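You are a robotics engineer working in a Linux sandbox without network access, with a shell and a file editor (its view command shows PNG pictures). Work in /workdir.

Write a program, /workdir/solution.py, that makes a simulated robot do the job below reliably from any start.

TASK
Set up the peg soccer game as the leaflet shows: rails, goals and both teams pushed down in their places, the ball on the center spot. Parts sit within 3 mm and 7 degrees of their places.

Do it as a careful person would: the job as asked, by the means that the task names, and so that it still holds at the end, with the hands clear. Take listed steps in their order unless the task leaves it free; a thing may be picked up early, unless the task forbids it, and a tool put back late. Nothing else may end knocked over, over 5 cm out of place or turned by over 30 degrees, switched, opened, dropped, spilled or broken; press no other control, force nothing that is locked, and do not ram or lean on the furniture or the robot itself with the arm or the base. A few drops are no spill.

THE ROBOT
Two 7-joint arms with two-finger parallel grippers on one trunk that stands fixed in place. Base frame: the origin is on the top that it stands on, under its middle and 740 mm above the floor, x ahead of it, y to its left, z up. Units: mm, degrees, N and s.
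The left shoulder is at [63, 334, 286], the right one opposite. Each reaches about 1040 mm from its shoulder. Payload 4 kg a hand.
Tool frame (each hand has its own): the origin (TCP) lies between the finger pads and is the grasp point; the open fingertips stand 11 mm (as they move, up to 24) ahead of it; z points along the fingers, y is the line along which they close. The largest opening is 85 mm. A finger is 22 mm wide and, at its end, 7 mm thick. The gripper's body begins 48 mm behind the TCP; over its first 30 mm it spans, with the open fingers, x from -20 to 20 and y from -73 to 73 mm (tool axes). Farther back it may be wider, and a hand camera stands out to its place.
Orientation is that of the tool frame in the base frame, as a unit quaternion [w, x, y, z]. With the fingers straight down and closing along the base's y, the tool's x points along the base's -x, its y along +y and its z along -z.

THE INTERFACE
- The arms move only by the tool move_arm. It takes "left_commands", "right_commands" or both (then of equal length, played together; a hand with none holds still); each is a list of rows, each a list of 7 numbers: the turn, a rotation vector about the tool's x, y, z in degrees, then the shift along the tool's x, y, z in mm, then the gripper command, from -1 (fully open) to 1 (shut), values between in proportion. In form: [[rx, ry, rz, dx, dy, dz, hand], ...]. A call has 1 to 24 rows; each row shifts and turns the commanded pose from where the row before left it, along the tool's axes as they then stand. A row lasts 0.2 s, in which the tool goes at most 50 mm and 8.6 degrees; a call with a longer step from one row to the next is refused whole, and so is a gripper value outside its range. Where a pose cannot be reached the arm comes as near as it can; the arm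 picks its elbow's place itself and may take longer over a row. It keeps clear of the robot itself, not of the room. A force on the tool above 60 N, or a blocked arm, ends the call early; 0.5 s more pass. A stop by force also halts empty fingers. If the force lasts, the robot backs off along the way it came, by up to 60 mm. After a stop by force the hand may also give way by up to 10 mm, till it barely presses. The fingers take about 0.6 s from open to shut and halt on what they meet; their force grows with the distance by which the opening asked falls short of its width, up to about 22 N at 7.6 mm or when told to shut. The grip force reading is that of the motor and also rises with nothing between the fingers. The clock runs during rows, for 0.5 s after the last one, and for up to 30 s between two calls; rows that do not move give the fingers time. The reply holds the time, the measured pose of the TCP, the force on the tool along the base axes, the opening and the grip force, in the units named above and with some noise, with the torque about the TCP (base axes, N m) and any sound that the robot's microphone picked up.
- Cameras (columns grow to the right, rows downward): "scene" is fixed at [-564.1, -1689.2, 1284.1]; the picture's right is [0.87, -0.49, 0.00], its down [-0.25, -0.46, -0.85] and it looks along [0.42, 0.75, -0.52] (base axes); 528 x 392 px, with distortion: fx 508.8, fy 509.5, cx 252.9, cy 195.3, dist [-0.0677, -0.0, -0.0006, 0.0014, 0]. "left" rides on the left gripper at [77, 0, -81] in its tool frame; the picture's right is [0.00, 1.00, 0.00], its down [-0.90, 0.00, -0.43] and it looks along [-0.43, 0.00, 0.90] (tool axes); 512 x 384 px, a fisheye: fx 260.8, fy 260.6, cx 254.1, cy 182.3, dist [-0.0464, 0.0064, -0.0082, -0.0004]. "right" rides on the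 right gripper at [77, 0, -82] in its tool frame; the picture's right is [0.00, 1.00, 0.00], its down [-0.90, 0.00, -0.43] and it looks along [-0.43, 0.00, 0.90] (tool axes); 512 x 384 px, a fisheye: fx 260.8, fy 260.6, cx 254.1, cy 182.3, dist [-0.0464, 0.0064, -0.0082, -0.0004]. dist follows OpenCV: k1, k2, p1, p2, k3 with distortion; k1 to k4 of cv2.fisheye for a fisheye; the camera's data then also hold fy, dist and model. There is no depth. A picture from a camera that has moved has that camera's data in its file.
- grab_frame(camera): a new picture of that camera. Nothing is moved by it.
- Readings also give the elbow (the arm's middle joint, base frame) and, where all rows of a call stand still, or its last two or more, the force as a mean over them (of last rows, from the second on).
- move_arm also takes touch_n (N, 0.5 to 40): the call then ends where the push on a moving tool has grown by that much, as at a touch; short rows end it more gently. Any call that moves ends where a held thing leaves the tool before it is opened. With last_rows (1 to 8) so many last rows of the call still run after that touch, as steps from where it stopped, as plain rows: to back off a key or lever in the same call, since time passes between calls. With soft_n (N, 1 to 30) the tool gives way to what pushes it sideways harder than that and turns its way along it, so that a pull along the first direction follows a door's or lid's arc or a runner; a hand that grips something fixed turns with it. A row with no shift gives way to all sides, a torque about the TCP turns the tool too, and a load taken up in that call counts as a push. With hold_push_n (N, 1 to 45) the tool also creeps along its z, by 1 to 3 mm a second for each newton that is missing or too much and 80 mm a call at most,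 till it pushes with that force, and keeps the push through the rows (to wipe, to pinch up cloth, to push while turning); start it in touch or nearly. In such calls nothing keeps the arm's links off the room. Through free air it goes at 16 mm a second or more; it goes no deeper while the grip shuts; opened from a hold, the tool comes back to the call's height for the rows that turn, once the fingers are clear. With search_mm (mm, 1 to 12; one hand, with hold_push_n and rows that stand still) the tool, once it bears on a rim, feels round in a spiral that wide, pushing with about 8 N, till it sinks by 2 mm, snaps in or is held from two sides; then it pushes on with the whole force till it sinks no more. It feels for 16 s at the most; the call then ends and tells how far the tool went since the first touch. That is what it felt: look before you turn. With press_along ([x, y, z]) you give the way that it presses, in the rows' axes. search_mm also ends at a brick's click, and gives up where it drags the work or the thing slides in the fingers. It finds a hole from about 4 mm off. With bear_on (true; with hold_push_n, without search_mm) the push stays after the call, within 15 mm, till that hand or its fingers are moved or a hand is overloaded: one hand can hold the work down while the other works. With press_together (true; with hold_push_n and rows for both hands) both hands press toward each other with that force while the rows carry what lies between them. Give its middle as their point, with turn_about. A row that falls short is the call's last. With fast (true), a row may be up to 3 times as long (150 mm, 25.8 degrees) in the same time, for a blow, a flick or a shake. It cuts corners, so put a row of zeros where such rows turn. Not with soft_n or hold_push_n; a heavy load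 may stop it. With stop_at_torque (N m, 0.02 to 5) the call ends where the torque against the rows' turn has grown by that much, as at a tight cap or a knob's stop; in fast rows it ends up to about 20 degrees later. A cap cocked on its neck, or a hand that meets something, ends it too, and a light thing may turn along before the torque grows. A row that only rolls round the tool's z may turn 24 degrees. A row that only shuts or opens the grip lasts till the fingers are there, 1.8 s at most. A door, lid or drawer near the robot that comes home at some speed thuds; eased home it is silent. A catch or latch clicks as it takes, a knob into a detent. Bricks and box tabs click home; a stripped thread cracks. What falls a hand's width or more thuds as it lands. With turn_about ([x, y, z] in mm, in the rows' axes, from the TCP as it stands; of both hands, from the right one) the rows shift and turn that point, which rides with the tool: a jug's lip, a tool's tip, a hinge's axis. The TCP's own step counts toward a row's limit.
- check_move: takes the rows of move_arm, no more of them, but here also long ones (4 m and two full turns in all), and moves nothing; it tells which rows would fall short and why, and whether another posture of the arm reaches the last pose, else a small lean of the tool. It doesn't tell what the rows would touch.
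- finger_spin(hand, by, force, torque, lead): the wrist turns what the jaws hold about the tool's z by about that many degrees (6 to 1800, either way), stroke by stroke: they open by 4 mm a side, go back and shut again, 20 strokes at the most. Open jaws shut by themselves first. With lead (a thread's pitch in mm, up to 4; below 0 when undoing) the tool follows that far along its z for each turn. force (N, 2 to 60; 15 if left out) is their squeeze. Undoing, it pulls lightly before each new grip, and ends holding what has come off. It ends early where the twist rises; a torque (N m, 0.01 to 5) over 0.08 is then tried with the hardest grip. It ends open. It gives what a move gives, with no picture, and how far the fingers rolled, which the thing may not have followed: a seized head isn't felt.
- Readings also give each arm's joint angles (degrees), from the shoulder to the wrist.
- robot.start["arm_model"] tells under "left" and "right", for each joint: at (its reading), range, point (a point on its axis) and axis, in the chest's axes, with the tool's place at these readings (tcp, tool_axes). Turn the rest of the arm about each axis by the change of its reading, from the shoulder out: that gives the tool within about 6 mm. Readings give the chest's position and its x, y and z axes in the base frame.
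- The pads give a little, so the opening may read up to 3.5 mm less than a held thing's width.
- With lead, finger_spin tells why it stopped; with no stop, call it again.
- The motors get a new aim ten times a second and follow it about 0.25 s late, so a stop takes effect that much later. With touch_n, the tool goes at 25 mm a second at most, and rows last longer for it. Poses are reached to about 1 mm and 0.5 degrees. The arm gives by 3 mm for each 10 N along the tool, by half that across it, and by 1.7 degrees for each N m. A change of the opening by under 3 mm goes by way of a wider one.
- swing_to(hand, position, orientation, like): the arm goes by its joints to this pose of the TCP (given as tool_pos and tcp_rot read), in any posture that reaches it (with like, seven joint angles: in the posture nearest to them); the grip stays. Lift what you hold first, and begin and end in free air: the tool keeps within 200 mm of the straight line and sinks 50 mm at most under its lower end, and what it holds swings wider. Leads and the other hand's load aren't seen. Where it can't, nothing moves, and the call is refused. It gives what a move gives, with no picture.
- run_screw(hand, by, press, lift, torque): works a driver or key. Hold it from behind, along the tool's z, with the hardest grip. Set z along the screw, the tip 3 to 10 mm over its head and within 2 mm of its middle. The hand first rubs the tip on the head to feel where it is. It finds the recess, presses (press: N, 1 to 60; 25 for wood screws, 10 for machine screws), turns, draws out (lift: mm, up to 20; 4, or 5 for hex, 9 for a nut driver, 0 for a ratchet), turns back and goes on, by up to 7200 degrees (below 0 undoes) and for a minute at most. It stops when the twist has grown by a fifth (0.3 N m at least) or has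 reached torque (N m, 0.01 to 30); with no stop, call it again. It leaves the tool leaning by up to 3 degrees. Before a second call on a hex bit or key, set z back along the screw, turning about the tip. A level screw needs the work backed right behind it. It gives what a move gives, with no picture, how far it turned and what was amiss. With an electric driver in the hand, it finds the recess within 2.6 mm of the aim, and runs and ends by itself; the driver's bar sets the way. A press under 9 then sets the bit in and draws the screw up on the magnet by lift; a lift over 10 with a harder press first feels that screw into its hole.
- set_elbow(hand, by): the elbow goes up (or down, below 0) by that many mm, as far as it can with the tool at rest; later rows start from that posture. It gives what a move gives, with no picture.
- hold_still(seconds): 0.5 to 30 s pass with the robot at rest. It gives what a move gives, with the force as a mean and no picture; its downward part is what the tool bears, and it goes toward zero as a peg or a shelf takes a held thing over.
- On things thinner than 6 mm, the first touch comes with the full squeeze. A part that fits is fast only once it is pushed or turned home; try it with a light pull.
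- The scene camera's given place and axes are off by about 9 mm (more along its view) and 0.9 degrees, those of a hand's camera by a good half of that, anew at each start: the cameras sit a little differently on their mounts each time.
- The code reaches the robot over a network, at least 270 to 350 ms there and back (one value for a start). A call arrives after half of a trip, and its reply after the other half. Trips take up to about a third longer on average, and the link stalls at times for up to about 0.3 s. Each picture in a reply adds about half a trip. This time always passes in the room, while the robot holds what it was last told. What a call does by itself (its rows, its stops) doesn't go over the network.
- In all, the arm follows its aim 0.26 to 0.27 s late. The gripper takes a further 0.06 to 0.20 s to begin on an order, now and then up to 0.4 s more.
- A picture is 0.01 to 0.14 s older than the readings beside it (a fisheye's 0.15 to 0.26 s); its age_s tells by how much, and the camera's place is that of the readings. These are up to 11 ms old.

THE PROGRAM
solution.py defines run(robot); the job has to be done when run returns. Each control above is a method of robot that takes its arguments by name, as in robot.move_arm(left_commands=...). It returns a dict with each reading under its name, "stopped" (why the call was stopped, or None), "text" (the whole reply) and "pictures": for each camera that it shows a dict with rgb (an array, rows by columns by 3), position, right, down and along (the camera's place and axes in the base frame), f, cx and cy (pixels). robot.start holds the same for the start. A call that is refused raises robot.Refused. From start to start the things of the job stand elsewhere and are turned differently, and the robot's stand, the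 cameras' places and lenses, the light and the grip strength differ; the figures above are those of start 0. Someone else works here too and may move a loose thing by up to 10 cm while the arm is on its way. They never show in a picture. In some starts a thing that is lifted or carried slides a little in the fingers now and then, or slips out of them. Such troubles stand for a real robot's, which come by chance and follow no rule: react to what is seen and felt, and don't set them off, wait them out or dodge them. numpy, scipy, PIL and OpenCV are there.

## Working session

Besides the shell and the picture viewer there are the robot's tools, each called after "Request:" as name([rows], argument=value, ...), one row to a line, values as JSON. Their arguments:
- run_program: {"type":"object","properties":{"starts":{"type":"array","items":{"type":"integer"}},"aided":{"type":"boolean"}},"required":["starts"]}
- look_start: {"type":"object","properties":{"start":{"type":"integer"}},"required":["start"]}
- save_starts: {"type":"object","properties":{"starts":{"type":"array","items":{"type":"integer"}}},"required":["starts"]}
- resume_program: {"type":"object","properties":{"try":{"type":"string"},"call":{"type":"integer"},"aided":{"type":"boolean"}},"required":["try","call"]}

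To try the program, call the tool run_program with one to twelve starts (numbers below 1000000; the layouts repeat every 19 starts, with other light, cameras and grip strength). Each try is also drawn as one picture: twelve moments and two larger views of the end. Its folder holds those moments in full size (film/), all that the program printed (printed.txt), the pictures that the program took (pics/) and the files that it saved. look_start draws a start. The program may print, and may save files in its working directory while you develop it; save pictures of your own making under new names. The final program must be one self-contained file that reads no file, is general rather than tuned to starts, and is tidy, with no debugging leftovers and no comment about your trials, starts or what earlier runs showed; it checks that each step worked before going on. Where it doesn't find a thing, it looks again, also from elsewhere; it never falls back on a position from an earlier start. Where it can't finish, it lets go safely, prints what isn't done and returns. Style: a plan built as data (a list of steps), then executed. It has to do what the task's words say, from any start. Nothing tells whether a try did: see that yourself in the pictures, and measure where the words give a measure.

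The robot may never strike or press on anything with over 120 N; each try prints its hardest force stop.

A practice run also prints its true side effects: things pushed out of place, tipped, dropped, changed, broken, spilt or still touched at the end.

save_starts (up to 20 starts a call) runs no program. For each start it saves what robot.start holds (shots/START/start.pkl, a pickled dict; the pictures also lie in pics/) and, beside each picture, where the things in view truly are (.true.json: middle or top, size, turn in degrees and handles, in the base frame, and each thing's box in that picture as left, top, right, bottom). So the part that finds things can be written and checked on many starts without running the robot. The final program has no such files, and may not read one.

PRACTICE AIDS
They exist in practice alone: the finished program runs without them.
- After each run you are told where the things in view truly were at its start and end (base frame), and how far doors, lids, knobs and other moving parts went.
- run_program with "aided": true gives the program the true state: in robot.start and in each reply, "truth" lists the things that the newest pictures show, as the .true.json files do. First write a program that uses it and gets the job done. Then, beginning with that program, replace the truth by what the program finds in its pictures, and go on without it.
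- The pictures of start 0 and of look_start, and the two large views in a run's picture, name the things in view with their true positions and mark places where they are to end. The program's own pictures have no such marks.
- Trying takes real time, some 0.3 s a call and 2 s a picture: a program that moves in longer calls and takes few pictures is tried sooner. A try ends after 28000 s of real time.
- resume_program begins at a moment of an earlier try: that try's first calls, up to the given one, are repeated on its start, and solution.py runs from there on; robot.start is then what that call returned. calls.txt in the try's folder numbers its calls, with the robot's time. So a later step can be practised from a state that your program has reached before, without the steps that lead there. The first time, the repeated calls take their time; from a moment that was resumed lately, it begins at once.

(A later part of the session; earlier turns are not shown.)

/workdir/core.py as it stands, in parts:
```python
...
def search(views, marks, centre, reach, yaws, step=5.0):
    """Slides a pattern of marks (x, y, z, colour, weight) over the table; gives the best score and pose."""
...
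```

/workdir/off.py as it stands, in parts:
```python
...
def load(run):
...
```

```bash
cd /workdir; awk '{ if ($1+0==0) {n=substr($1,2)+0; if (n<=452) print}}' runs/014_start5/trace.txt | cut -c1-200 | tail -120
```

```text
[94 t227 c60] touch -1.27 [-1.01 -0.2 ] -0.10 [-0.1 -0.1  0.6] [ 0.   -0.04  0.1 ]
[95 t228 c60]   push -1.38 [-0.7 -0.   0.3] [-0.01 -0.03  0.01]
[99 t234 c61] board pitch [365.13  -4.39] -0.04 0.98 322
[99 t234 c61] in place far long rail 0.73 122 0.70
[99 t234 c61] === step near long rail
[101 t240 c62] pick long rail right [339.9  301.12  51.49] (178.67 [ 0. -0.])
[103 t241 c62] board rack [338.42 250.98] -1.63 0.92 120
[106 t248 c62] closed 6.50 [-0.14  0.26  0.25] [-0.34 -0.35 -0.11]
[116 t266 c66] shown 0.61 205 [-0.93 -0.24 -5.87] [ 0.22 -0.77  0.19]
[122 t282 c66] board pitch [365.28  -4.88] -0.01 0.87 246
[122 t282 c66] own view 1.00 39 1.10 [-0.09  0.57  0.06]
[124 t288 c66] touch 0.93 [ 0.23 -0.28] 0.04 [-0.5  0.1  1.7] [-0.01 -0.18 -0.04]
[125 t290 c66]   push 1.04 [-0.6  0.1 -0. ] [ 0.01 -0.05  0.  ]
[129 t294 c66] board pitch [365.05  -4.87] -0.01 0.90 289
[129 t294 c67] in place near long rail 0.84 119 0.32
[129 t294 c67] === step end rail at the red end
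[132 t302 c68] pick end rail right [336.97 200.    44.49] (178.37 [ 0. -0.])
[134 t303 c68] board rack [338.08 251.07] -1.50 0.92 82
[137 t310 c68] closed 6.40 [0.07 0.05 0.18] [-1.17 -0.66 -1.61]
[147 t326 c68] shown 0.78 317 [-0.57  0.77 -2.66] [ 0.74 -0.72  0.18]
[153 t336 c69] board pitch [364.95  -4.71] -0.04 0.89 314
[153 t336 c69] own view 0.97 67 0.37 [-0.07 -0.06  0.07]
[156 t346 c69] touch 4.51 [-0.11  0.76] 0.10 [-0.3  0.8  2. ] [0.05 0.15 0.07]
[157 t348 c69]   push 4.71 [0.5 1.4 0.9] [ 0.04 -0.04  0.03]
[161 t359 c69] touch 4.61 [-0.51  0.62] 0.21 [-0.6  3.6 -0.4] [ 0.07  0.02 -0.04]
[162 t361 c69]   push 4.81 [0.9 1.8 0.2] [0.08 0.01 0.11]
[166 t372 c69] touch 4.81 [-0.91  0.02] 0.21 [-0.7  3.1  0.4] [0.15 0.03 0.06]
[167 t374 c70]   push 4.71 [-0.5  1.4 -0. ] [ 0.04 -0.03  0.  ]
[171 t385 c70] touch 4.41 [-1.11 -0.48] 0.21 [0.2 1.  1.6] [0.03 0.1  0.06]
[172 t387 c70]   push 4.41 [-0.   0.7  1.1] [-0.03 -0.    0.05]
[176 t397 c70] touch 10.84 [-0.73 -0.55] 0.22 [1.3 2.3 1.5] [ 0.07 -0.09  0.11]
[177 t400 c70]   push 7.51 [0.2 2.9 1.8] [ 0.07 -0.11  0.23]
[178 t402 c70]   push 6.77 [-0.3  4.1  1.6] [ 0.05 -0.15  0.27]
[179 t404 c70]   push 5.58 [0.5 0.  0.6] [0.03 0.02 0.03]
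[183 t415 c70] touch 4.78 [-0.5  -0.15] 0.21 [-0.7  1.   0.2] [0.03 0.01 0.14]
[184 t417 c70]   push 4.68 [-0.3  2.4 -0. ] [0.1  0.04 0.07]
[194 t433 c74] shown 0.71 301 [-0.16  0.05 -5.17] [ 0.59  0.68 -0.19]
[200 t446 c75] board pitch [364.71  -5.88] -0.04 0.92 332
[200 t446 c75] own view 1.00 80 1.19 [-0.35 -0.    0.22]
[203 t456 c75] touch 0.65 [-0.83  0.46] 0.03 [-0.5 -0.6  1.8] [-0.03  0.1   0.01]
[204 t458 c75]   push 0.75 [0.3 0.3 0.4] [0.05 0.02 0.04]
[208 t464 c75] board pitch [364.92  -5.85] -0.05 0.77 311
[208 t464 c75] in place end rail at the red end 0.71 136 0.87
[208 t464 c75] === step end rail at the blue end
[211 t469 c76] pick end rail right [337.64 234.08  44.49] (178.50 [ 0. -0.])
[213 t470 c76] board rack [338.25 250.9 ] -1.60 0.95 73
[216 t477 c76] closed 6.70 [-0.25  0.06  0.09] [-0.81  0.41 -0.51]
[227 t496 c77] shown 0.74 301 [-0.1   0.75 -0.18] [ 1.01 -0.3   0.11]
[234 t511 c77] board pitch [364.9  -5.7] 0.03 0.88 306
[234 t511 c78] own view 0.94 59 0.52 [-0.03 -0.37 -0.01]
[236 t516 c78] touch 33.67 [-0.8  -0.67] -0.25 [-0.9 -1.3  0.5] [-0.04 -0.07 -0.01]
[239 t520 c78] touch 33.92 [0.18 0.01] 0.20 [-0.6  0.5  1.6] [-0.02 -0.05 -0.03]
[242 t524 c78] touch 33.59 [-0.6   0.02] -0.26 [-0.1 -0.7  0.8] [-0.01 -0.04 -0.01]
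[245 t529 c78] touch 33.98 [1.11 0.4 ] -0.37 [-0.  -0.1 -0.2] [ 0.05 -0.03  0.  ]
[248 t533 c78] touch 33.62 [-0.62  1.17] 0.20 [-0.5  0.8  1.3] [ 0.06 -0.06 -0.13]
[251 t538 c78] touch 33.72 [0.79 0.08] -0.14 [0.  2.4 1.1] [ 0.11 -0.09 -0.27]
[261 t553 c79] shown 0.79 323 [ 3.07 -0.34  0.72] [-0.09 -7.37 -0.24]
[267 t563 c80] board pitch [369.33  -1.55] 1.01 0.05 17
[267 t563 c80] board pitch [368.75  20.34] 6.15 0.67 213
[271 t568 c80] board pitch [369.15  20.36] 6.14 0.60 206
[271 t568 c80] own view 0.97 70 0.39 [ 0.03 -0.34 -0.03]
[274 t577 c80] touch 6.24 [ 0.27 -0.11] -0.13 [-0.37  0.34 -0.3 ] [ 0.03 -0.05 -0.01]
[275 t579 c80]   push 6.40 [0.87 0.61 1.  ] [ 0.01 -0.04  0.01]
[279 t590 c81] touch 6.34 [-0.15 -0.27] -0.13 [ 0.1  -0.01 -0.  ] [-0.01 -0.06  0.  ]
[280 t592 c81]   push 6.24 [0.44 0.35 0.4 ] [-0.03 -0.01  0.02]
[284 t602 c81] touch 6.13 [ 0.38 -0.11] 0.34 [-0.02 -0.2   0.8 ] [-0.02  0.01  0.01]
[285 t604 c81]   push 6.09 [0.6  0.94 1.1 ] [ 0.03 -0.04 -0.02]
[289 t615 c81] touch 6.13 [ 0.11 -0.04] -0.15 [ 0.7  -0.07  1.1 ] [ 0.03 -0.04  0.02]
[290 t617 c81]   push 6.23 [-0.07  0.31  1.3 ] [ 0.01 -0.12  0.01]
[294 t627 c81] touch 6.23 [-0.36 -0.69] -0.15 [-0.11 -0.09  1.1 ] [-0.02 -0.11  0.04]
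[295 t629 c81]   push 6.34 [0.82 0.11 1.2 ] [ 0.03 -0.07  0.03]
[299 t640 c81] touch 6.38 [-0.24 -0.36] -0.13 [0.04 0.4  1.9 ] [-0.02 -0.08  0.  ]
[300 t642 c82]   push 6.28 [-0.02  0.71  1.2 ] [ 0.01 -0.13  0.  ]
[310 t658 c82] shown 0.82 332 [ 0.22 -0.06 -0.48] [ 0.17 -0.55  0.11]
[316 t669 c83] board pitch [368.91  20.26] 6.10 0.59 204
[316 t669 c83] own view 0.94 68 0.40 [-0.12 -0.17  0.  ]
[319 t678 c83] touch 6.45 [ 0.78 -0.22] -0.09 [ 0.65 -0.47  1.2 ] [ 0.02 -0.04  0.  ]
[320 t680 c83]   push 6.29 [0.84 0.31 0.6 ] [ 0.04 -0.06 -0.03]
[324 t691 c83] touch 6.19 [0.16 0.75] -0.08 [ 0.06 -0.41  0.8 ] [-0.01 -0.05  0.03]
[325 t693 c83]   push 6.25 [0.32 0.17 1.3 ] [-0.01 -0.09 -0.02]
[329 t704 c83] touch 6.44 [ 0.62 -0.87] -0.07 [0.86 0.51 1.4 ] [-0.01 -0.05  0.02]
[330 t705 c83]   push 6.36 [ 0.5  -0.05  0.1 ] [ 0.02 -0.05  0.03]
[334 t716 c84] touch 6.36 [ 0.52 -0.14] 0.05 [ 0.45 -0.45  0.7 ] [-0.02 -0.08 -0.02]
[335 t718 c84]   push 6.49 [0.42 0.16 0.3 ] [ 0.03 -0.   -0.01]
[339 t729 c84] touch 6.19 [-0.32 -1.91] 0.03 [ 0.41 -0.85  1.7 ] [-0.01 -0.06  0.01]
[340 t731 c84]   push 6.28 [ 0.95 -0.5   2.3 ] [ 0.02 -0.04 -0.02]
[344 t742 c84] touch 6.19 [-0.47 -1.46] 0.27 [0.46 0.55 1.5 ] [-0.01 -0.08  0.02]
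[345 t744 c84]   push 6.36 [-0.1  -0.89  0.1 ] [ 0.02 -0.02  0.01]
[356 t762 c85] shown 0.84 342 [ 0.02  0.04 -0.18] [ 0.   -0.3  -0.07]
[362 t773 c85] board pitch [369.08  20.26] 6.14 0.59 204
[362 t773 c85] own view 0.93 67 0.83 [-0.28 -0.17  0.05]
[365 t783 c85] touch 6.22 [-0.24 -0.35] 0.04 [ 0.17 -0.32  1.  ] [ 0.04 -0.04  0.02]
[366 t785 c85]   push 6.49 [0.59 0.84 1.1 ] [-0.01 -0.08 -0.01]
[370 t796 c86] touch 6.24 [ 0.52 -0.4 ] 0.06 [-0.58  0.26  0.1 ] [-0.04 -0.04 -0.  ]
[371 t797 c86]   push 6.29 [ 1.09 -0.12  0.6 ] [-0.02 -0.05 -0.01]
[375 t808 c86] touch 6.39 [ 0.2  -0.71] 0.04 [-1.16  0.43  1.2 ] [-0.03 -0.03 -0.  ]
[376 t810 c86]   push 6.29 [-0.98  0.21  1.7 ] [-0.   -0.12  0.03]
[380 t821 c86] touch 6.39 [0.01 0.32] 0.04 [0.48 1.66 1.1 ] [ 0.   -0.08 -0.04]
[381 t823 c86]   push 6.44 [0.15 0.49 0.4 ] [ 0.03 -0.12 -0.01]
[385 t833 c86] touch 6.43 [-1.15 -0.37] -0.08 [ 0.29 -0.13  1.3 ] [ 0.   -0.09 -0.04]
[386 t835 c86]   push 6.49 [0.41 0.06 2.4 ] [ 0.01 -0.07  0.02]
[390 t846 c86] touch 6.22 [ 3.08 -0.3 ] -0.07 [-0.01 -0.1   1.7 ] [-0.01 -0.07  0.01]
[391 t848 c87]   push 6.42 [0.02 0.2  0.8 ] [ 0.02 -0.04  0.02]
[402 t866 c87] shown 0.81 330 [ 0.06 -0.12  0.04] [ 0.01 -0.03 -0.04]
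[408 t877 c88] board pitch [369.05  20.26] 6.12 0.59 203
[408 t877 c88] own view 0.93 67 0.53 [-0.18 -0.07  0.01]
[411 t886 c88] touch 6.40 [ 0.55 -1.84] 0.14 [ 0.3  -0.03  0.3 ] [-0.   -0.02  0.02]
[412 t888 c88]   push 6.39 [0.42 0.16 0.9 ] [ 0.03 -0.11 -0.01]
[416 t899 c88] touch 6.36 [ 0.35 -0.42] 0.02 [ 0.18 -0.22  0.4 ] [-0.  -0.1  0. ]
[417 t901 c88]   push 6.43 [-0.65  0.47  1.  ] [ 0.05 -0.07  0.  ]
[421 t912 c88] touch 5.96 [ 0.55 -0.44] 0.02 [ 0.08 -0.21  0.9 ] [ 0.01 -0.07  0.01]
[422 t913 c88]   push 6.33 [-0.21 -0.08  0.6 ] [ 0.02 -0.02  0.  ]
[426 t924 c89] touch 5.99 [ 0.28 -0.4 ] 0.03 [ 0.28 -0.23  1.1 ] [ 0.   -0.05  0.02]
[427 t926 c89]   push 6.06 [0.77 0.62 2.4 ] [ 0.02 -0.08 -0.02]
[431 t937 c89] touch 6.37 [-0.31 -0.95] -0.44 [0.62 0.13 0.7 ] [ 0.03 -0.07  0.01]
[432 t939 c89]   push 6.39 [-0.1   0.01  0.8 ] [-0.03 -0.06  0.03]
[436 t950 c89] touch 6.39 [-0.31 -0.32] 0.15 [-0.04  0.61  1.4 ] [ 0.03 -0.06  0.03]
[437 t952 c89]   push 6.52 [0.61 0.04 1.2 ] [-0.01 -0.03 -0.02]
[448 t970 c90] shown 0.82 332 [ 0.12  0.14 -0.42] [ 0.14 -0.07  0.12]
[450 t976 c90] trouble: the end rail does not go into its place
```

View /workdir/runs/014_start5/film.png

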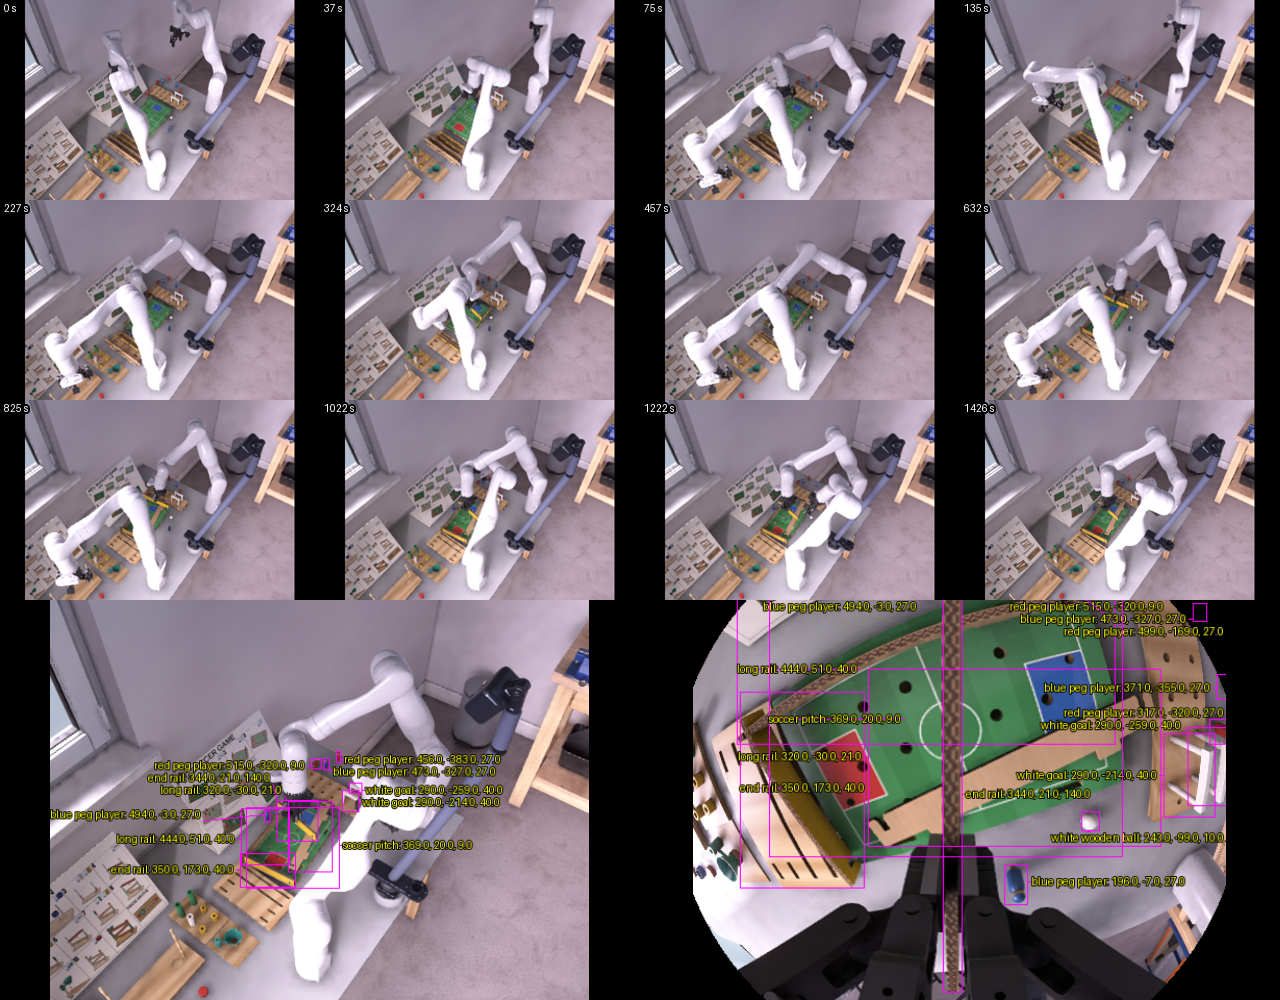

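```bash
cd /workdir; cat inhand.py showlog.py off.py; python3 inhand.py runs/014_start5 2>&1 | head -50
```

```text
import sys
from off import *
def main(run,verbose=False):
    log,extra=pickle.load(open(run+'/log.pkl','rb')); last={}
    for i,(n,kw,r) in enumerate(log):
        for h in ('left','right'):
            if h+'_tool_pos' in r: last[h]=r
        if n!='grab_frame': continue
        for h in last:
            w=last[h][h+'_gripper_width']
            if w>37: continue
            T=tool_at(log,i,h)
            for t in r.get('truth') or []:
                c=carry(inverse(T),t['centre'])
                if norm(c)<62 and abs(c[1])<4 and 'pitch' not in t['name'] and 'stand' not in t['name']:
                    print(i,h,w,t['name'],c.round(1),'tilt',t['tilt'],'lean',norm(heading_and_lean(T)[1]).round(0),'z',T[2,3].round())
if __name__=='__main__': main(sys.argv[1])
import pickle,sys,numpy as np
sys.path.insert(0,'/workdir')
log,extra=pickle.load(open(sys.argv[1]+'/log.pkl','rb'))
a,b=int(sys.argv[2]),int(sys.argv[3])
for i,(n,kw,r) in enumerate(log):
    if not a<=i<b: continue
    h='left' if 'left_commands' in kw else 'right' if 'right_commands' in kw else kw.get('hand',kw.get('camera'))
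    if n=='check_move': print(i,n,h,r['text'][:260].replace('\n',' '))
    elif n=='grab_frame': print(i,n,h)
    elif h: print(i,n,h,len(kw.get(h+'_commands',[])),r.get('t'),r[h+'_tool_pos'],r[h+'_joint angles'],r[h+'_elbow'],r[h+'_force'],r[h+'_gripper_width'],(r['stopped'] or '')[:60])
"""offline helpers: load the views of a logged run"""
import pickle,glob,re,cv2,numpy as np,importlib,core
from core import *
np.set_printoptions(precision=2,suppress=True,linewidth=200)
def load(run):
    log,extra=pickle.load(open(run+'/log.pkl','rb'))
    start=log[0][2]; gains={h:white_balance(start['pictures'][h]['rgb']) for h in ('left','right')}
    last={}; views=[]; truths=[]
    for i,(n,kw,r) in enumerate(log):
        for h in gains:
            if h+'_tool_pos' in r: last[h]=r
        if n=='grab_frame':
            for p in r['pictures'].values():
                if p['rgb'].ndim<3: p['rgb']=cv2.imdecode(p['rgb'],1)
            h=kw['camera']; q=last[h]; w,x,y,z=q[h+'_tcp_rot']
            pose=frame(q[h+'_tool_pos'],Rotation.from_quat([x,y,z,w]).as_matrix())
            v=View(r["pictures"][h],gains[h],pose,extra["mounts"][h],q[h+"_gripper_width"],h); v.hand=h; v.index=i; v.truth=r.get('truth'); v.raw=r['pictures'][h]['rgb']
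            views.append(v)
    return views,extra,log
def truth_of(start):
    out={}
    import json
    for f in glob.glob(f'shots/{start%19}/pics/*.true.json'):
        for t in json.load(open(f))['things']: out[(t['name'],tuple(t['centre']))]=t
    return list(out.values())
def ortho(view,pose,xs,ys,z,step=0.5):
    X,Y=np.meshgrid(np.arange(*xs,step),np.arange(*ys,step)[::-1])
    P=carry(pose,np.stack([X,Y,np.full(X.shape,z)],-1)); uv=view.project(P).astype(np.float32)
    return cv2.remap(view.rgb,uv[...,0],uv[...,1],cv2.INTER_CUBIC).clip(0,255).astype(np.uint8)
def save(p,im): cv2.imwrite(p,np.ascontiguousarray(im[...,::-1]))
def draw(v,shape,pose,blocks=(),held=False,reach=2.5,im=None,scale=1):
    im=v.raw.copy() if im is None else im
    if im.shape[1]==512 and scale!=1: im=cv2.resize(im,None,fx=scale,fy=scale,interpolation=cv2.INTER_CUBIC)
    pts=shape.outline(carry(inverse(pose),v.eye),max(2.0,shape.size.max()/50)/norm(v.eye-pose[:3,3]))[0]
    for p in v.project(carry(pose,pts)): cv2.circle(im,tuple(map(int,(p+.5)*scale)),1,(255,0,255),-1)
    m=shape.matcher(blocks,held)(v,pose,reach)
    for p,e in zip(m.pixels,m.misses(pose)): cv2.circle(im,tuple(map(int,(p+.5)*scale)),1,(0,255,0) if abs(e)<1 else (255,255,0),-1)
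    return im
def at(views,i): return min(views,key=lambda v:abs(v.index-i))
def true_pose(t):
    """pose of a player/ball from a truth entry (upright only)"""
    return t
def tool_at(log,i,h):
    for n,kw,r in log[i::-1]:
        if h+'_tool_pos' in r:
            w,x,y,z=r[h+'_tcp_rot']; return frame(r[h+'_tool_pos'],Rotation.from_quat([x,y,z,w]).as_matrix())
def crop(im,c,s=100,k=3):
    im=np.pad(im,((s*k,s*k),(s*k,s*k),(0,0))); x,y=(np.array(c)*k).astype(int)+s*k
    return im[y-s*k//2:y+s*k//2,x-s*k//2:x+s*k//2]
81 right 6.3 long rail [ 2.5 -0.5 24.6] tilt 0 lean 0.0 z 166.0
84 right 6.3 long rail [ 2.5 -0.5 24.7] tilt 0 lean 0.0 z 166.0
86 right 6.3 long rail [ 2.6  0.3 25. ] tilt 0 lean 0.0 z 165.0
92 right 6.3 long rail [ 3.   0.4 24.7] tilt 1 lean 1.0 z 78.0
111 right 6.5 long rail [ 1.8  0.1 24.9] tilt 0 lean 0.0 z 165.0
114 right 6.5 long rail [ 0.8  0.3 25. ] tilt 0 lean 0.0 z 165.0
116 right 6.5 long rail [ 1.4  0.4 30.8] tilt 0 lean 0.0 z 165.0
122 right 6.5 long rail [ 1.6 -0.2 30.3] tilt 1 lean 1.0 z 82.0
142 right 6.4 end rail [ 1.3 -0.2 29.1] tilt 0 lean 0.0 z 164.0
145 right 6.4 end rail [ 1.3 -0.1 29. ] tilt 0 lean 0.0 z 164.0
147 right 6.4 end rail [ 1.2 -0.2 29.2] tilt 0 lean 0.0 z 166.0
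153 right 6.4 end rail [ 1.2  0.3 33.1] tilt 1 lean 1.0 z 107.0
189 right 6.4 end rail [ 1.2 -0.  33.4] tilt 1 lean 0.0 z 166.0
192 right 6.4 end rail [ 1.1 -0.1 33.4] tilt 1 lean 0.0 z 166.0
194 right 6.4 end rail [ 1.4  0.6 33.6] tilt 1 lean 0.0 z 165.0
200 right 6.4 end rail [ 1.5 -0.  32.9] tilt 1 lean 1.0 z 112.0
221 right 6.7 end rail [ 0.3  0.  25.3] tilt 0 lean 0.0 z 165.0
225 right 6.7 end rail [ 0.2 -0.1 25.3] tilt 0 lean 0.0 z 165.0
227 right 6.7 end rail [ 0.9 -0.3 25.2] tilt 0 lean 0.0 z 165.0
234 right 6.7 end rail [ 1.1 -0.2 25. ] tilt 1 lean 1.0 z 103.0
256 right 6.7 end rail [ 0.5 -0.3 24. ] tilt 8 lean 0.0 z 164.0
259 right 6.7 end rail [ 0.5 -0.3 23.9] tilt 8 lean 0.0 z 164.0
261 right 6.7 end rail [ 0.5  0.2 24.6] tilt 8 lean 0.0 z 166.0
267 right 6.7 end rail [ 0.1 -0.3 23.9] tilt 1 lean 8.0 z 103.0
271 right 6.7 end rail [ 0.3 -0.1 24.7] tilt 1 lean 8.0 z 102.0
305 right 6.7 end rail [ 0.1 -0.  24.2] tilt 8 lean 0.0 z 163.0
308 right 6.7 end rail [-0.  -0.2 24.2] tilt 8 lean 0.0 z 163.0
310 right 6.7 end rail [-0.1  0.1 23.7] tilt 8 lean 0.0 z 165.0
316 right 6.7 end rail [ 0.5  0.1 24.2] tilt 1 lean 9.0 z 104.0
350 right 6.7 end rail [ 0.9 -0.4 23.9] tilt 8 lean 0.0 z 165.0
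354 right 6.7 end rail [ 0.5  0.5 23.9] tilt 8 lean 0.0 z 165.0
356 right 6.7 end rail [ 0.  -0.5 24. ] tilt 8 lean 0.0 z 165.0
362 right 6.7 end rail [ 0.6  0.1 23.8] tilt 1 lean 9.0 z 102.0
396 right 6.7 end rail [ 0.2 -0.3 23.8] tilt 8 lean 0.0 z 164.0
400 right 6.7 end rail [ 0.1 -0.3 24.7] tilt 8 lean 0.0 z 164.0
402 right 6.7 end rail [-0.1 -0.5 24.3] tilt 8 lean 0.0 z 164.0
408 right 6.7 end rail [ 0.2 -0.1 24.5] tilt 1 lean 9.0 z 103.0
442 right 6.7 end rail [ 0.1 -0.2 23.9] tilt 8 lean 0.0 z 166.0
446 right 6.7 end rail [ 0.  -0.3 24.9] tilt 8 lean 0.0 z 166.0
448 right 6.7 end rail [-0.1 -0.3 23.8] tilt 8 lean 0.0 z 164.0
454 right 6.7 end rail [ 0.  -0.4 24.7] tilt 8 lean 0.0 z 164.0
457 right 6.7 end rail [ 0.  -0.3 23.8] tilt 8 lean 0.0 z 164.0
460 right 6.7 end rail [-0.1 -0.3 23.8] tilt 8 lean 0.0 z 164.0
463 right 6.7 end rail [ 0.  -0.3 23.7] tilt 8 lean 0.0 z 164.0
466 right 6.7 end rail [ 0.  -0.3 23.7] tilt 8 lean 0.0 z 164.0
469 right 6.7 end rail [ 0.  -0.3 23.7] tilt 8 lean 0.0 z 164.0
496 right 6.7 end rail [ 0.  -0.2 23.7] tilt 8 lean 0.0 z 164.0
499 right 6.7 end rail [ 0.  -0.3 23.7] tilt 8 lean 0.0 z 164.0
502 right 6.7 end rail [ 0.  -0.3 23.7] tilt 8 lean 0.0 z 164.0
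505 right 6.7 end rail [-0.1 -0.3 23.7] tilt 8 lean 0.0 z 164.0
```

```bash
cd /workdir; cat > tr.py <<'E'
import sys
from off import *
log,extra=pickle.load(open(sys.argv[1]+'/log.pkl','rb')); a,b=int(sys.argv[2]),int(sys.argv[3]); pat=sys.argv[4]
for i,(n,kw,r) in enumerate(log):
    if a<=i<b and n=='grab_frame':
        print(i,kw['camera'],[(t['name'],t['centre'],t.get('turn'),t.get('tilt')) for t in r.get('truth') or [] if re.search(pat,t['name'])])
E
python3 tr.py runs/014_start5 95 272 'rail|pitch' | cut -c1-420; python3 showlog.py runs/014_start5 233 258 | cut -c1-260
```

```text
99 right [('long rail', [450.0, -4.0, 29.0], None, 0), ('end rail', [337.0, 200.0, 20.0], None, 0), ('long rail', [339.0, 302.0, 27.0], None, 0), ('end rail', [338.0, 234.0, 20.0], None, 0), ('soccer pitch', [365.0, -5.0, 9.0], None, 0)]
103 right [('long rail', [450.0, -4.0, 29.0], None, 0), ('end rail', [337.0, 200.0, 20.0], None, 0), ('long rail', [339.0, 302.0, 27.0], None, 0), ('end rail', [338.0, 234.0, 20.0], None, 0), ('rail stand', [338.0, 251.0, 8.0], None, 0)]
111 right [('long rail', [450.0, -4.0, 29.0], None, 0), ('end rail', [337.0, 200.0, 20.0], None, 0), ('long rail', [340.0, -3.0, 140.0], None, 0), ('end rail', [337.0, 234.0, 20.0], None, 0), ('soccer pitch', [365.0, -5.0, 9.0], None, 0)]
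114 left [('long rail', [450.0, -4.0, 29.0], None, 0), ('end rail', [337.0, 200.0, 20.0], None, 0), ('long rail', [341.0, -3.0, 140.0], None, 0), ('end rail', [337.0, 234.0, 20.0], None, 0), ('soccer pitch', [365.0, -5.0, 9.0], None, 0)]
116 left [('long rail', [450.0, -4.0, 29.0], None, 0), ('end rail', [337.0, 200.0, 20.0], None, 0), ('long rail', [338.0, -4.0, 134.0], None, 0), ('end rail', [337.0, 234.0, 20.0], None, 0), ('soccer pitch', [365.0, -5.0, 9.0], None, 0)]
122 right [('long rail', [450.0, -4.0, 29.0], None, 0), ('end rail', [337.0, 200.0, 20.0], None, 0), ('long rail', [280.0, -5.0, 52.0], None, 1), ('end rail', [337.0, 234.0, 20.0], None, 0), ('soccer pitch', [365.0, -5.0, 9.0], None, 0)]
129 right [('long rail', [450.0, -4.0, 29.0], None, 0), ('end rail', [337.0, 200.0, 20.0], None, 0), ('long rail', [280.0, -5.0, 29.0], None, 0), ('end rail', [337.0, 234.0, 20.0], None, 0), ('soccer pitch', [365.0, -5.0, 9.0], None, 0)]
134 right [('long rail', [450.0, -4.0, 29.0], None, 0), ('end rail', [337.0, 200.0, 20.0], None, 0), ('long rail', [280.0, -5.0, 29.0], None, 0), ('end rail', [337.0, 234.0, 20.0], None, 0), ('rail stand', [338.0, 251.0, 8.0], None, 0)]
142 right [('long rail', [450.0, -4.0, 29.0], None, 0), ('end rail', [339.0, -4.0, 135.0], None, 0), ('long rail', [280.0, -5.0, 29.0], None, 0), ('end rail', [338.0, 233.0, 20.0], None, 0), ('soccer pitch', [365.0, -5.0, 9.0], None, 0)]
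145 left [('long rail', [450.0, -4.0, 29.0], None, 0), ('end rail', [339.0, -4.0, 135.0], None, 0), ('long rail', [280.0, -5.0, 29.0], None, 0), ('end rail', [338.0, 233.0, 20.0], None, 0), ('soccer pitch', [365.0, -5.0, 9.0], None, 0)]
147 left [('long rail', [450.0, -4.0, 29.0], None, 0), ('end rail', [339.0, -5.0, 137.0], None, 0), ('long rail', [280.0, -5.0, 29.0], None, 0), ('end rail', [338.0, 233.0, 20.0], None, 0), ('soccer pitch', [365.0, -5.0, 9.0], None, 0)]
153 right [('long rail', [450.0, -4.0, 29.0], None, 0), ('end rail', [366.0, 128.0, 74.0], None, 1), ('long rail', [280.0, -5.0, 29.0], None, 0), ('end rail', [338.0, 233.0, 20.0], None, 0), ('rail stand', [338.0, 250.0, 8.0], None, 0)]
189 right [('long rail', [386.0, -155.0, 120.0], None, 4), ('end rail', [338.0, -4.0, 133.0], None, 1), ('long rail', [222.0, -112.0, 118.0], None, 4), ('end rail', [338.0, 233.0, 20.0], None, 0), ('soccer pitch', [365.0, -6.0, 9.0], None, 0)]
192 left [('long rail', [386.0, -155.0, 120.0], None, 4), ('end rail', [338.0, -4.0, 133.0], None, 1), ('long rail', [222.0, -112.0, 117.0], None, 4), ('end rail', [338.0, 233.0, 20.0], None, 0), ('soccer pitch', [365.0, -6.0, 9.0], None, 0)]
194 left [('long rail', [455.0, -113.0, 117.0], None, 4), ('end rail', [338.0, -5.0, 131.0], None, 1), ('long rail', [291.0, -157.0, 115.0], None, 4), ('end rail', [338.0, 233.0, 20.0], None, 0), ('soccer pitch', [365.0, -6.0, 9.0], None, 0)]
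200 right [('long rail', [451.0, -7.0, 67.0], None, 3), ('end rail', [366.0, 127.0, 79.0], None, 1), ('long rail', [288.0, -55.0, 40.0], None, 0), ('end rail', [338.0, 233.0, 20.0], None, 0), ('rail stand', [338.0, 250.0, 8.0], None, 0)]
208 right [('long rail', [450.0, -6.0, 29.0], None, 0), ('end rail', [364.0, 128.0, 34.0], None, 0), ('long rail', [288.0, -55.0, 40.0], None, 0), ('end rail', [338.0, 233.0, 20.0], None, 0), ('rail stand', [338.0, 250.0, 8.0], None, 0)]
213 right [('long rail', [450.0, -6.0, 29.0], None, 0), ('end rail', [364.0, 128.0, 34.0], None, 0), ('long rail', [288.0, -55.0, 40.0], None, 0), ('end rail', [338.0, 233.0, 20.0], None, 0), ('rail stand', [338.0, 250.0, 8.0], None, 0)]
221 right [('long rail', [450.0, -6.0, 29.0], None, 0), ('end rail', [364.0, 128.0, 34.0], None, 0), ('long rail', [288.0, -55.0, 40.0], None, 0), ('end rail', [340.0, -6.0, 140.0], None, 0), ('soccer pitch', [365.0, -6.0, 9.0], None, 0)]
225 left [('long rail', [450.0, -6.0, 29.0], None, 0), ('end rail', [364.0, 128.0, 34.0], None, 0), ('long rail', [288.0, -55.0, 40.0], None, 0), ('end rail', [340.0, -6.0, 140.0], None, 0), ('soccer pitch', [365.0, -6.0, 9.0], None, 0)]
227 left [('long rail', [450.0, -6.0, 29.0], None, 0), ('end rail', [364.0, 128.0, 34.0], None, 0), ('long rail', [288.0, -55.0, 40.0], None, 0), ('end rail', [339.0, -6.0, 140.0], None, 0), ('soccer pitch', [365.0, -6.0, 9.0], None, 0)]
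234 right [('long rail', [450.0, -6.0, 29.0], None, 0), ('end rail', [364.0, 128.0, 34.0], None, 0), ('long rail', [288.0, -55.0, 40.0], None, 0), ('end rail', [365.0, -139.0, 78.0], None, 1)]
256 right [('long rail', [444.0, 49.0, 40.0], None, 3), ('end rail', [350.0, 172.0, 40.0], None, 3), ('long rail', [323.0, -33.0, 21.0], None, 90), ('end rail', [340.0, -4.0, 140.0], None, 8), ('soccer pitch', [369.0, 20.0, 9.0], None, 0)]
259 left [('long rail', [444.0, 49.0, 40.0], None, 3), ('end rail', [350.0, 172.0, 40.0], None, 3), ('long rail', [323.0, -33.0, 21.0], None, 90), ('end rail', [340.0, -4.0, 140.0], None, 8), ('soccer pitch', [369.0, 20.0, 9.0], None, 0)]
261 left [('long rail', [444.0, 49.0, 40.0], None, 3), ('end rail', [350.0, 172.0, 40.0], None, 3), ('long rail', [323.0, -33.0, 21.0], None, 90), ('end rail', [340.0, -6.0, 141.0], None, 8), ('soccer pitch', [369.0, 20.0, 9.0], None, 0)]
267 right [('long rail', [444.0, 49.0, 40.0], None, 3), ('end rail', [350.0, 172.0, 40.0], None, 3), ('long rail', [323.0, -33.0, 21.0], None, 90), ('end rail', [365.0, -139.0, 79.0], None, 1)]
271 right [('long rail', [444.0, 49.0, 40.0], None, 3), ('end rail', [350.0, 172.0, 40.0], None, 3), ('long rail', [323.0, -33.0, 21.0], None, 90), ('end rail', [383.0, -114.0, 78.0], None, 1)]
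233 move_arm right 5 510.9 [363.7, -139.6, 103.0] [39.6, 24.2, 10.7, 120.9, -8.6, 34.6, -23.2] [195.7, -222.7, 668.5] [0.8, 0.1, -0.1] 6.7 
234 grab_frame right
235 move_arm right 4 513.3 [365.4, -139.3, 96.8] [38.5, 25.5, 10.0, 120.3, -9.3, 34.7, -22.2] [206.9, -222.6, 665.7] [-0.1, -0.7, 8.4] 6.7 
236 move_arm right 15 515.8 [365.1, -139.1, 91.9] [38.2, 26.0, 9.6, 120.9, -9.6, 33.5, -21.8] [208.0, -221.5, 664.3] [0.9, 1.3, 0.5] 6.7 stopped in row 8 (right hand): the force on the tool changed
237 move_arm right 1 516.9 [363.5, -140.1, 93.1] [38.8, 25.5, 9.9, 121.7, -9.2, 32.6, -22.3] [203.1, -219.3, 663.3] [2.3, 1.8, -0.2] 6.7 
238 move_arm right 3 518.4 [363.6, -140.1, 93.3] [38.9, 25.4, 10.0, 121.7, -9.2, 32.6, -22.5] [203.1, -219.3, 663.3] [0.5, 0.0, -0.3] 6.7 
239 move_arm right 15 520.1 [363.7, -139.7, 93.0] [38.8, 25.5, 9.9, 121.5, -9.1, 32.7, -22.1] [205.6, -221.4, 664.9] [0.6, -0.5, 1.6] 6.7 stopped in row 4 (right hand): the force on the tool changed
240 move_arm right 1 521.2 [363.7, -139.9, 94.7] [38.9, 25.2, 10.0, 121.5, -9.0, 32.9, -22.3] [202.7, -220.9, 664.7] [0.5, 0.8, -0.6] 6.7 
241 move_arm right 3 522.7 [364.1, -140.0, 93.7] [39.0, 25.4, 10.1, 121.6, -9.1, 32.7, -22.6] [206.5, -221.5, 662.9] [1.0, 0.2, -0.5] 6.7 
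242 move_arm right 15 524.4 [364.4, -139.7, 92.7] [38.8, 25.6, 10.0, 121.4, -9.2, 32.8, -22.5] [204.6, -221.5, 665.0] [0.1, 0.7, 0.8] 6.7 stopped in row 5 (right hand): the force on the tool changed
243 move_arm right 1 525.5 [363.2, -140.6, 94.5] [39.0, 25.2, 10.1, 121.7, -9.0, 32.8, -22.7] [207.9, -221.6, 667.9] [0.5, 0.0, 0.1] 6.7 
244 move_arm right 3 527.0 [363.4, -140.3, 93.8] [38.9, 25.3, 10.0, 121.7, -9.1, 32.7, -22.6] [204.5, -219.1, 670.0] [0.7, -0.1, -0.1] 6.7 
245 move_arm right 15 528.7 [362.7, -140.0, 93.1] [39.1, 25.4, 10.1, 121.7, -9.1, 32.6, -22.9] [205.0, -220.9, 663.8] [0.0, 0.1, -0.2] 6.7 stopped in row 4 (right hand): the force on the tool changed
246 move_arm right 1 529.8 [362.9, -140.1, 95.2] [39.4, 25.2, 10.3, 121.5, -8.7, 33.2, -23.1] [201.1, -221.5, 664.6] [0.3, -0.7, -0.2] 6.7 
247 move_arm right 3 531.3 [364.7, -140.4, 94.9] [39.0, 25.4, 10.1, 121.3, -8.7, 33.2, -22.5] [204.4, -219.6, 665.3] [1.2, -2.0, -1.1] 6.7 
248 move_arm right 15 533.0 [364.5, -140.7, 92.7] [38.8, 25.6, 9.9, 121.4, -8.8, 32.9, -22.3] [208.4, -219.4, 663.5] [0.5, -0.8, 1.3] 6.7 stopped in row 4 (right hand): the force on the tool changed
249 move_arm right 1 534.1 [364.9, -139.8, 95.3] [39.2, 25.4, 10.2, 121.1, -8.5, 33.5, -22.9] [205.0, -218.5, 664.6] [0.1, -2.1, -0.9] 6.7 
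250 move_arm right 3 535.6 [363.0, -139.6, 95.6] [39.1, 25.2, 10.1, 121.3, -8.8, 33.5, -22.8] [202.7, -217.8, 667.9] [-0.1, -2.9, 0.9] 6.7 
251 move_arm right 15 537.5 [363.1, -139.6, 92.8] [39.0, 25.6, 9.9, 121.5, -8.9, 32.9, -22.8] [205.4, -220.7, 664.3] [0.0, -2.4, 1.1] 6.7 stopped in row 5 (right hand): the force on the tool changed
252 move_arm right 1 538.6 [362.5, -139.4, 94.3] [39.3, 25.3, 10.1, 121.4, -8.7, 33.1, -23.1] [201.5, -220.1, 666.9] [-0.2, -4.2, -0.1] 6.7 
253 move_arm right 3 540.1 [362.5, -138.1, 106.5] [39.7, 23.7, 10.4, 120.7, -8.1, 35.3, -23.6] [195.7, -222.1, 669.9] [1.0, -2.4, -0.2] 6.7 
254 check_move right every row is in reach
255 move_arm right 10 543.4 [339.7, -4.5, 164.0] [52.9, 25.3, 5.5, 102.5, -3.3, 52.3, -30.4] [172.4, -192.3, 664.9] [1.0, 0.1, -0.2] 6.7 
256 grab_frame right
257 check_move left every row is in reach
```

```bash
cd /workdir; echo "=== 9"; cut -c1-200 runs/014_start9/trace.txt | sed -n 1,200p | awk '{n=substr($1,2)+0; if (n<=113) print}' | tail -32; python3 showlog.py runs/014_start9 104 114 | cut -c1-260; echo "=== 12"; cut -c1-200 runs/014_start12/trace.txt | awk '{n=substr($1,2)+0; if (n>=255 && n<=316) print}' | head -50; python3 showlog.py runs/014_start12 262 282 | cut -c1-300
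```

```text
=== 9
[20 t33 c4] calibrated left [ 314.86 -355.08] 0.10 0.94
[38 t71 c9] calibrated right [ 314.96 -354.96] 0.13 0.95
[38 t71 c10] leaflet [ 478.71 -354.99] 0.42 0.91
[64 t134 c14] board rack [283.45 -75.06] 1.26 0.74 358
[64 t134 c15] board team stand [ 315.21 -585.18] 0.13 0.71 275
[64 t134 c39] found red player [ 281.81 -692.6    27.15] 0.00 0.94
[64 t134 c39] found red player [ 241.12 -667.09   27.15] 0.00 0.89
[64 t134 c39] found red player [ 166.64 -460.85   27.15] 0.00 0.87
[64 t134 c39] found blue player [  55.75 -613.87   27.15] 0.00 0.80
[64 t134 c39] found red player [ 449.08 -334.12   27.15] 0.00 0.79
[64 t134 c39] found blue player [  98.38 -574.26   27.15] 0.00 0.76
[64 t134 c39] found ball [ 167.89 -404.98    9.92] 0.05 0.73
[64 t134 c39] found blue player [ 140.15 -523.41   27.15] 0.00 0.71
[64 t134 c39] found blue player [ 549.49 -631.35   27.15] 0.00 0.68
[64 t134 c39] === step far long rail
[67 t171 c41] pick long rail right [283.07 -58.06  51.49] (1.26 [-0. -0.])
[69 t172 c41] board rack [283.71 -74.74] 1.43 0.72 104
[72 t179 c41] closed 6.40 [-0.09 -0.07 -0.27] [ 1.33 -0.72  1.09]
[84 t201 c42] shown 0.73 225 [-0.71  0.04 -0.35] [ 0.2  -0.02  0.02]
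[92 t218 c43] board pitch [ 314.92 -355.07] 0.11 0.92 241
[92 t218 c43] own view 0.68 13 0.59 [-0.11 -0.03  0.07]
[94 t224 c43] touch -0.23 [0.12 0.45] -0.01 [-0.3 -1.   3.3] [-0.02  0.18  0.03]
[95 t225 c43]   push -0.11 [-0.3  0.   0.7] [-0.05 -0.09  0.01]
[99 t230 c43] board pitch [ 314.81 -355.19] 0.07 1.00 307
[99 t230 c43] in place far long rail 0.68 115 0.07
[99 t230 c43] === step near long rail
[105 t247 c44] pick long rail left [281.4  -23.79  52.88] (1.43 [  0.3 -12. ])
[107 t249 c45] board rack [283.43 -74.83] 1.54 0.67 81
[110 t256 c45] closed 6.50 [-0.07  0.35  0.27] [-1.83  0.18  0.3 ]
[112 t259 c45] trouble: no hand can get there to show the part
104 move_arm left 12 243.2 [285.3, -24.5, 335.2] [78.7, 11.1, 16.4, 90.4, 8.0, 73.6, -66.0] [79.1, 250.0, 699.8] [0.0, 0.0, -0.2] 85.2 
105 move_arm left 15 247.0 [281.3, -24.5, 101.0] [77.6, 28.8, 15.9, 115.2, 6.2, 32.0, -70.5] [107.7, 130.6, 654.1] [0.3, 0.6, 1.2] 85.2 
106 move_arm left 2 248.8 [281.4, -24.6, 101.0] [77.6, 28.8, 15.9, 115.2, 6.2, 32.0, -70.5] [107.7, 130.6, 654.1] [-0.4, 0.4, 0.5] 21.8 
107 grab_frame left
108 move_arm left 2 250.7 [280.6, -23.8, 101.1] [77.7, 28.7, 15.9, 115.4, 6.2, 31.9, -70.6] [107.7, 130.6, 654.1] [0.2, 0.0, 0.3] 21.8 
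109 move_arm left 12 253.9 [279.2, -24.1, 52.2] [77.3, 35.0, 15.4, 117.6, 5.5, 23.6, -71.3] [118.3, 93.7, 628.4] [0.7, 0.3, 1.3] 21.8 
110 move_arm left 2 255.5 [279.3, -24.1, 52.2] [77.3, 35.0, 15.4, 117.6, 5.4, 23.6, -71.4] [118.3, 93.7, 628.4] [-0.2, -0.1, 0.1] 6.5 
111 move_arm left 4 257.1 [280.1, -23.0, 66.4] [77.3, 33.1, 15.6, 117.2, 5.7, 25.8, -71.0] [117.1, 106.4, 636.9] [0.2, -0.3, 0.6] 6.5 
112 move_arm left 6 259.1 [279.1, -22.1, 114.0] [78.1, 27.0, 16.2, 115.0, 6.4, 34.0, -70.5] [103.5, 141.6, 659.4] [0.0, 0.8, 0.4] 6.5 
113 check_move right every row is in reach
=== 12
[256 t525 c87] board pitch [364.98 -55.22] 0.02 0.92 91
[256 t525 c87] in place red player at (0, 85) 0.59 23 0.73
[256 t525 c87] === step red player at (-48, 20)
[259 t533 c90] pick red player left [ 156.39 -264.27   40.27] (45.59 [-0. -0.])
[261 t535 c90] refit red player [ 154.79 -263.86    0.  ] [-1.59  0.41  0.  ] 0.81 46
[264 t540 c90] refit red player [ 154.44 -263.65    0.  ] [-0.35  0.21  0.  ] 0.79 48
[266 t544 c90] closed 17.40 [-0.14  0.16 -0.19] [-0.05  1.5   0.57]
[270 t548 c91] no way left [316.93 -35.28  69.7 ] (48.02 [ 0.08 -0.07])
[272 t548 c92] no way left [316.92 -35.26  69.7 ] (24.02 [ 0.04 -0.09])
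[274 t548 c92] no way left [316.91 -35.24  69.7 ] (0.02 [ 0.  -0.1])
[276 t548 c93] no way left [316.92 -35.21  69.7 ] (-23.98 [-0.04 -0.09])
[278 t548 c93] no way left [316.93 -35.19  69.7 ] (-47.98 [-0.08 -0.07])
[280 t548 c94] no way left [317.01 -35.19  69.7 ] (-131.98 [-0.08  0.07])
[282 t548 c94] no way left [317.02 -35.21  69.7 ] (-155.98 [-0.04  0.09])
[284 t548 c95] no way left [317.03 -35.24  69.7 ] (-179.98 [-0.   0.1])
[286 t548 c95] no way left [316.95 -35.29  69.7 ] (72.02 [ 0.1  -0.03])
[288 t548 c96] no way left [316.96 -35.18  69.7 ] (-83.98 [-0.1  -0.01])
[290 t548 c96] no way left [317.02 -35.26  69.7 ] (156.02 [0.04 0.09])
[292 t548 c97] no way left [316.99 -35.18  69.7 ] (-107.98 [-0.1   0.03])
[294 t548 c98] no way left [ 157.98 -140.34   51.7 ] (48.02 [ 0.08 -0.07])
[296 t548 c98] no way left [226.94   9.67  51.7 ] (72.02 [ 0.1  -0.03])
[298 t548 c98] no way left [ 157.96 -140.32   51.7 ] (24.02 [ 0.04 -0.09])
[300 t548 c99] no way left [ 157.96 -140.3    51.7 ] (0.02 [ 0.  -0.1])
[302 t548 c99] no way left [ 157.96 -140.28   51.7 ] (-23.98 [-0.04 -0.09])
[304 t548 c99] no way left [ 157.98 -140.26   51.7 ] (-47.98 [-0.08 -0.07])
[306 t548 c100] no way left [ 158.   -140.25   51.7 ] (-71.98 [-0.1  -0.03])
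[308 t548 c100] no way left [ 158.02 -140.24   51.7 ] (-95.98 [-0.1   0.01])
[310 t548 c101] no way left [ 158.04 -140.25   51.7 ] (-119.98 [-0.09  0.05])
[312 t548 c101] no way left [ 158.06 -140.27   51.7 ] (-143.98 [-0.06  0.08])
[314 t548 c102] no way left [ 158.07 -140.29   51.7 ] (-167.98 [-0.02  0.1 ])
[316 t548 c103] no way left [ 158.07 -140.31   51.7 ] (168.02 [0.02 0.1 ])
[316 t548 c103] trouble: no hand can get there to put the red player down
262 move_arm left 2 536.9 [154.8, -263.9, 88.5] [101.0, 56.3, 43.9, 69.2, -38.2, 68.7, -106.1] [-1.0, -16.9, 516.8] [0.9, 0.0, -0.4] 33.6 
263 move_arm left 12 540.2 [155.4, -264.4, 40.7] [100.3, 59.8, 41.8, 71.0, -39.9, 63.6, -104.8] [-2.6, -30.2, 494.1] [0.3, 0.1, 1.2] 33.6 
264 grab_frame left
265 move_arm left 2 542.0 [155.6, -264.6, 39.8] [100.5, 60.1, 42.4, 71.0, -40.6, 63.8, -108.0] [0.1, -31.8, 493.0] [-0.6, 0.4, -0.1] 33.6 
266 move_arm left 2 543.8 [155.6, -264.6, 39.7] [100.5, 60.1, 42.4, 71.0, -40.6, 63.8, -108.0] [0.1, -31.8, 493.0] [-0.3, 0.1, 0.0] 17.4 
267 move_arm left 4 545.5 [154.5, -264.7, 54.4] [100.8, 58.9, 42.8, 70.5, -39.8, 65.2, -108.6] [-2.0, -28.2, 501.5] [0.4, -0.1, 0.3] 17.4 
268 move_arm left 6 547.5 [155.0, -264.6, 102.4] [101.4, 55.7, 45.3, 68.3, -38.4, 70.7, -109.7] [-2.9, -15.0, 516.9] [0.0, 0.7, -0.1] 17.4 
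269 check_move left left hand would fall short: row 1 (row 1: the arm would meet the other arm; short by 9.0 mm and 0.0 degrees; another posture of the arm reaches the last pose)
270 check_move left left hand would fall short: row 1 (row 1: the arm would meet the other arm; short by 219.0 mm and 0.0 degrees; another posture of the arm reaches the last pose)
271 check_move left left hand would fall short: row 1 (row 1: the arm would meet the other arm; short by 9.0 mm and 0.0 degrees; another posture of the arm reaches the last pose)
272 check_move left left hand would fall short: row 1 (row 1: the arm would meet the other arm; short by 219.0 mm and 0.0 degrees; another posture of the arm reaches the last pose)
273 check_move left left hand would fall short: row 1 (row 1: the arm would meet the other arm; short by 9.0 mm and 0.0 degrees; another posture of the arm reaches the last pose)
274 check_move left left hand would fall short: row 1 (row 1: the arm would meet the other arm; short by 219.0 mm and 0.0 degrees; another posture of the arm reaches the last pose)
275 check_move left left hand would fall short: row 1 (row 1: the arm would meet the other arm; short by 9.0 mm and 0.0 degrees; another posture of the arm reaches the last pose)
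276 check_move left left hand would fall short: row 1 (row 1: the arm would meet the other arm; short by 219.0 mm and 0.0 degrees; another posture of the arm reaches the last pose)
277 check_move left left hand would fall short: row 1 (row 1: the arm would meet the other arm; short by 9.0 mm and 0.0 degrees; another posture of the arm reaches the last pose)
278 check_move left left hand would fall short: row 1, 2 (row 1: the arm would meet the other arm; short by 219.0 mm and 0.0 degrees; another posture of the arm reaches the last pose)
279 check_move left left hand would fall short: row 1 (row 1: the arm would meet the other arm; short by 9.0 mm and 0.0 degrees; another posture of the arm reaches the last pose)
280 check_move left left hand would fall short: row 1, 2, 3 (row 1: the arm would meet the other arm; short by 219.0 mm and 0.0 degrees; another posture of the arm reaches the last pose)
281 check_move left left hand would fall short: row 1 (row 1: the arm would meet the other arm; short by 9.0 mm and 0.0 degrees; another posture of the arm reaches the last pose)
```

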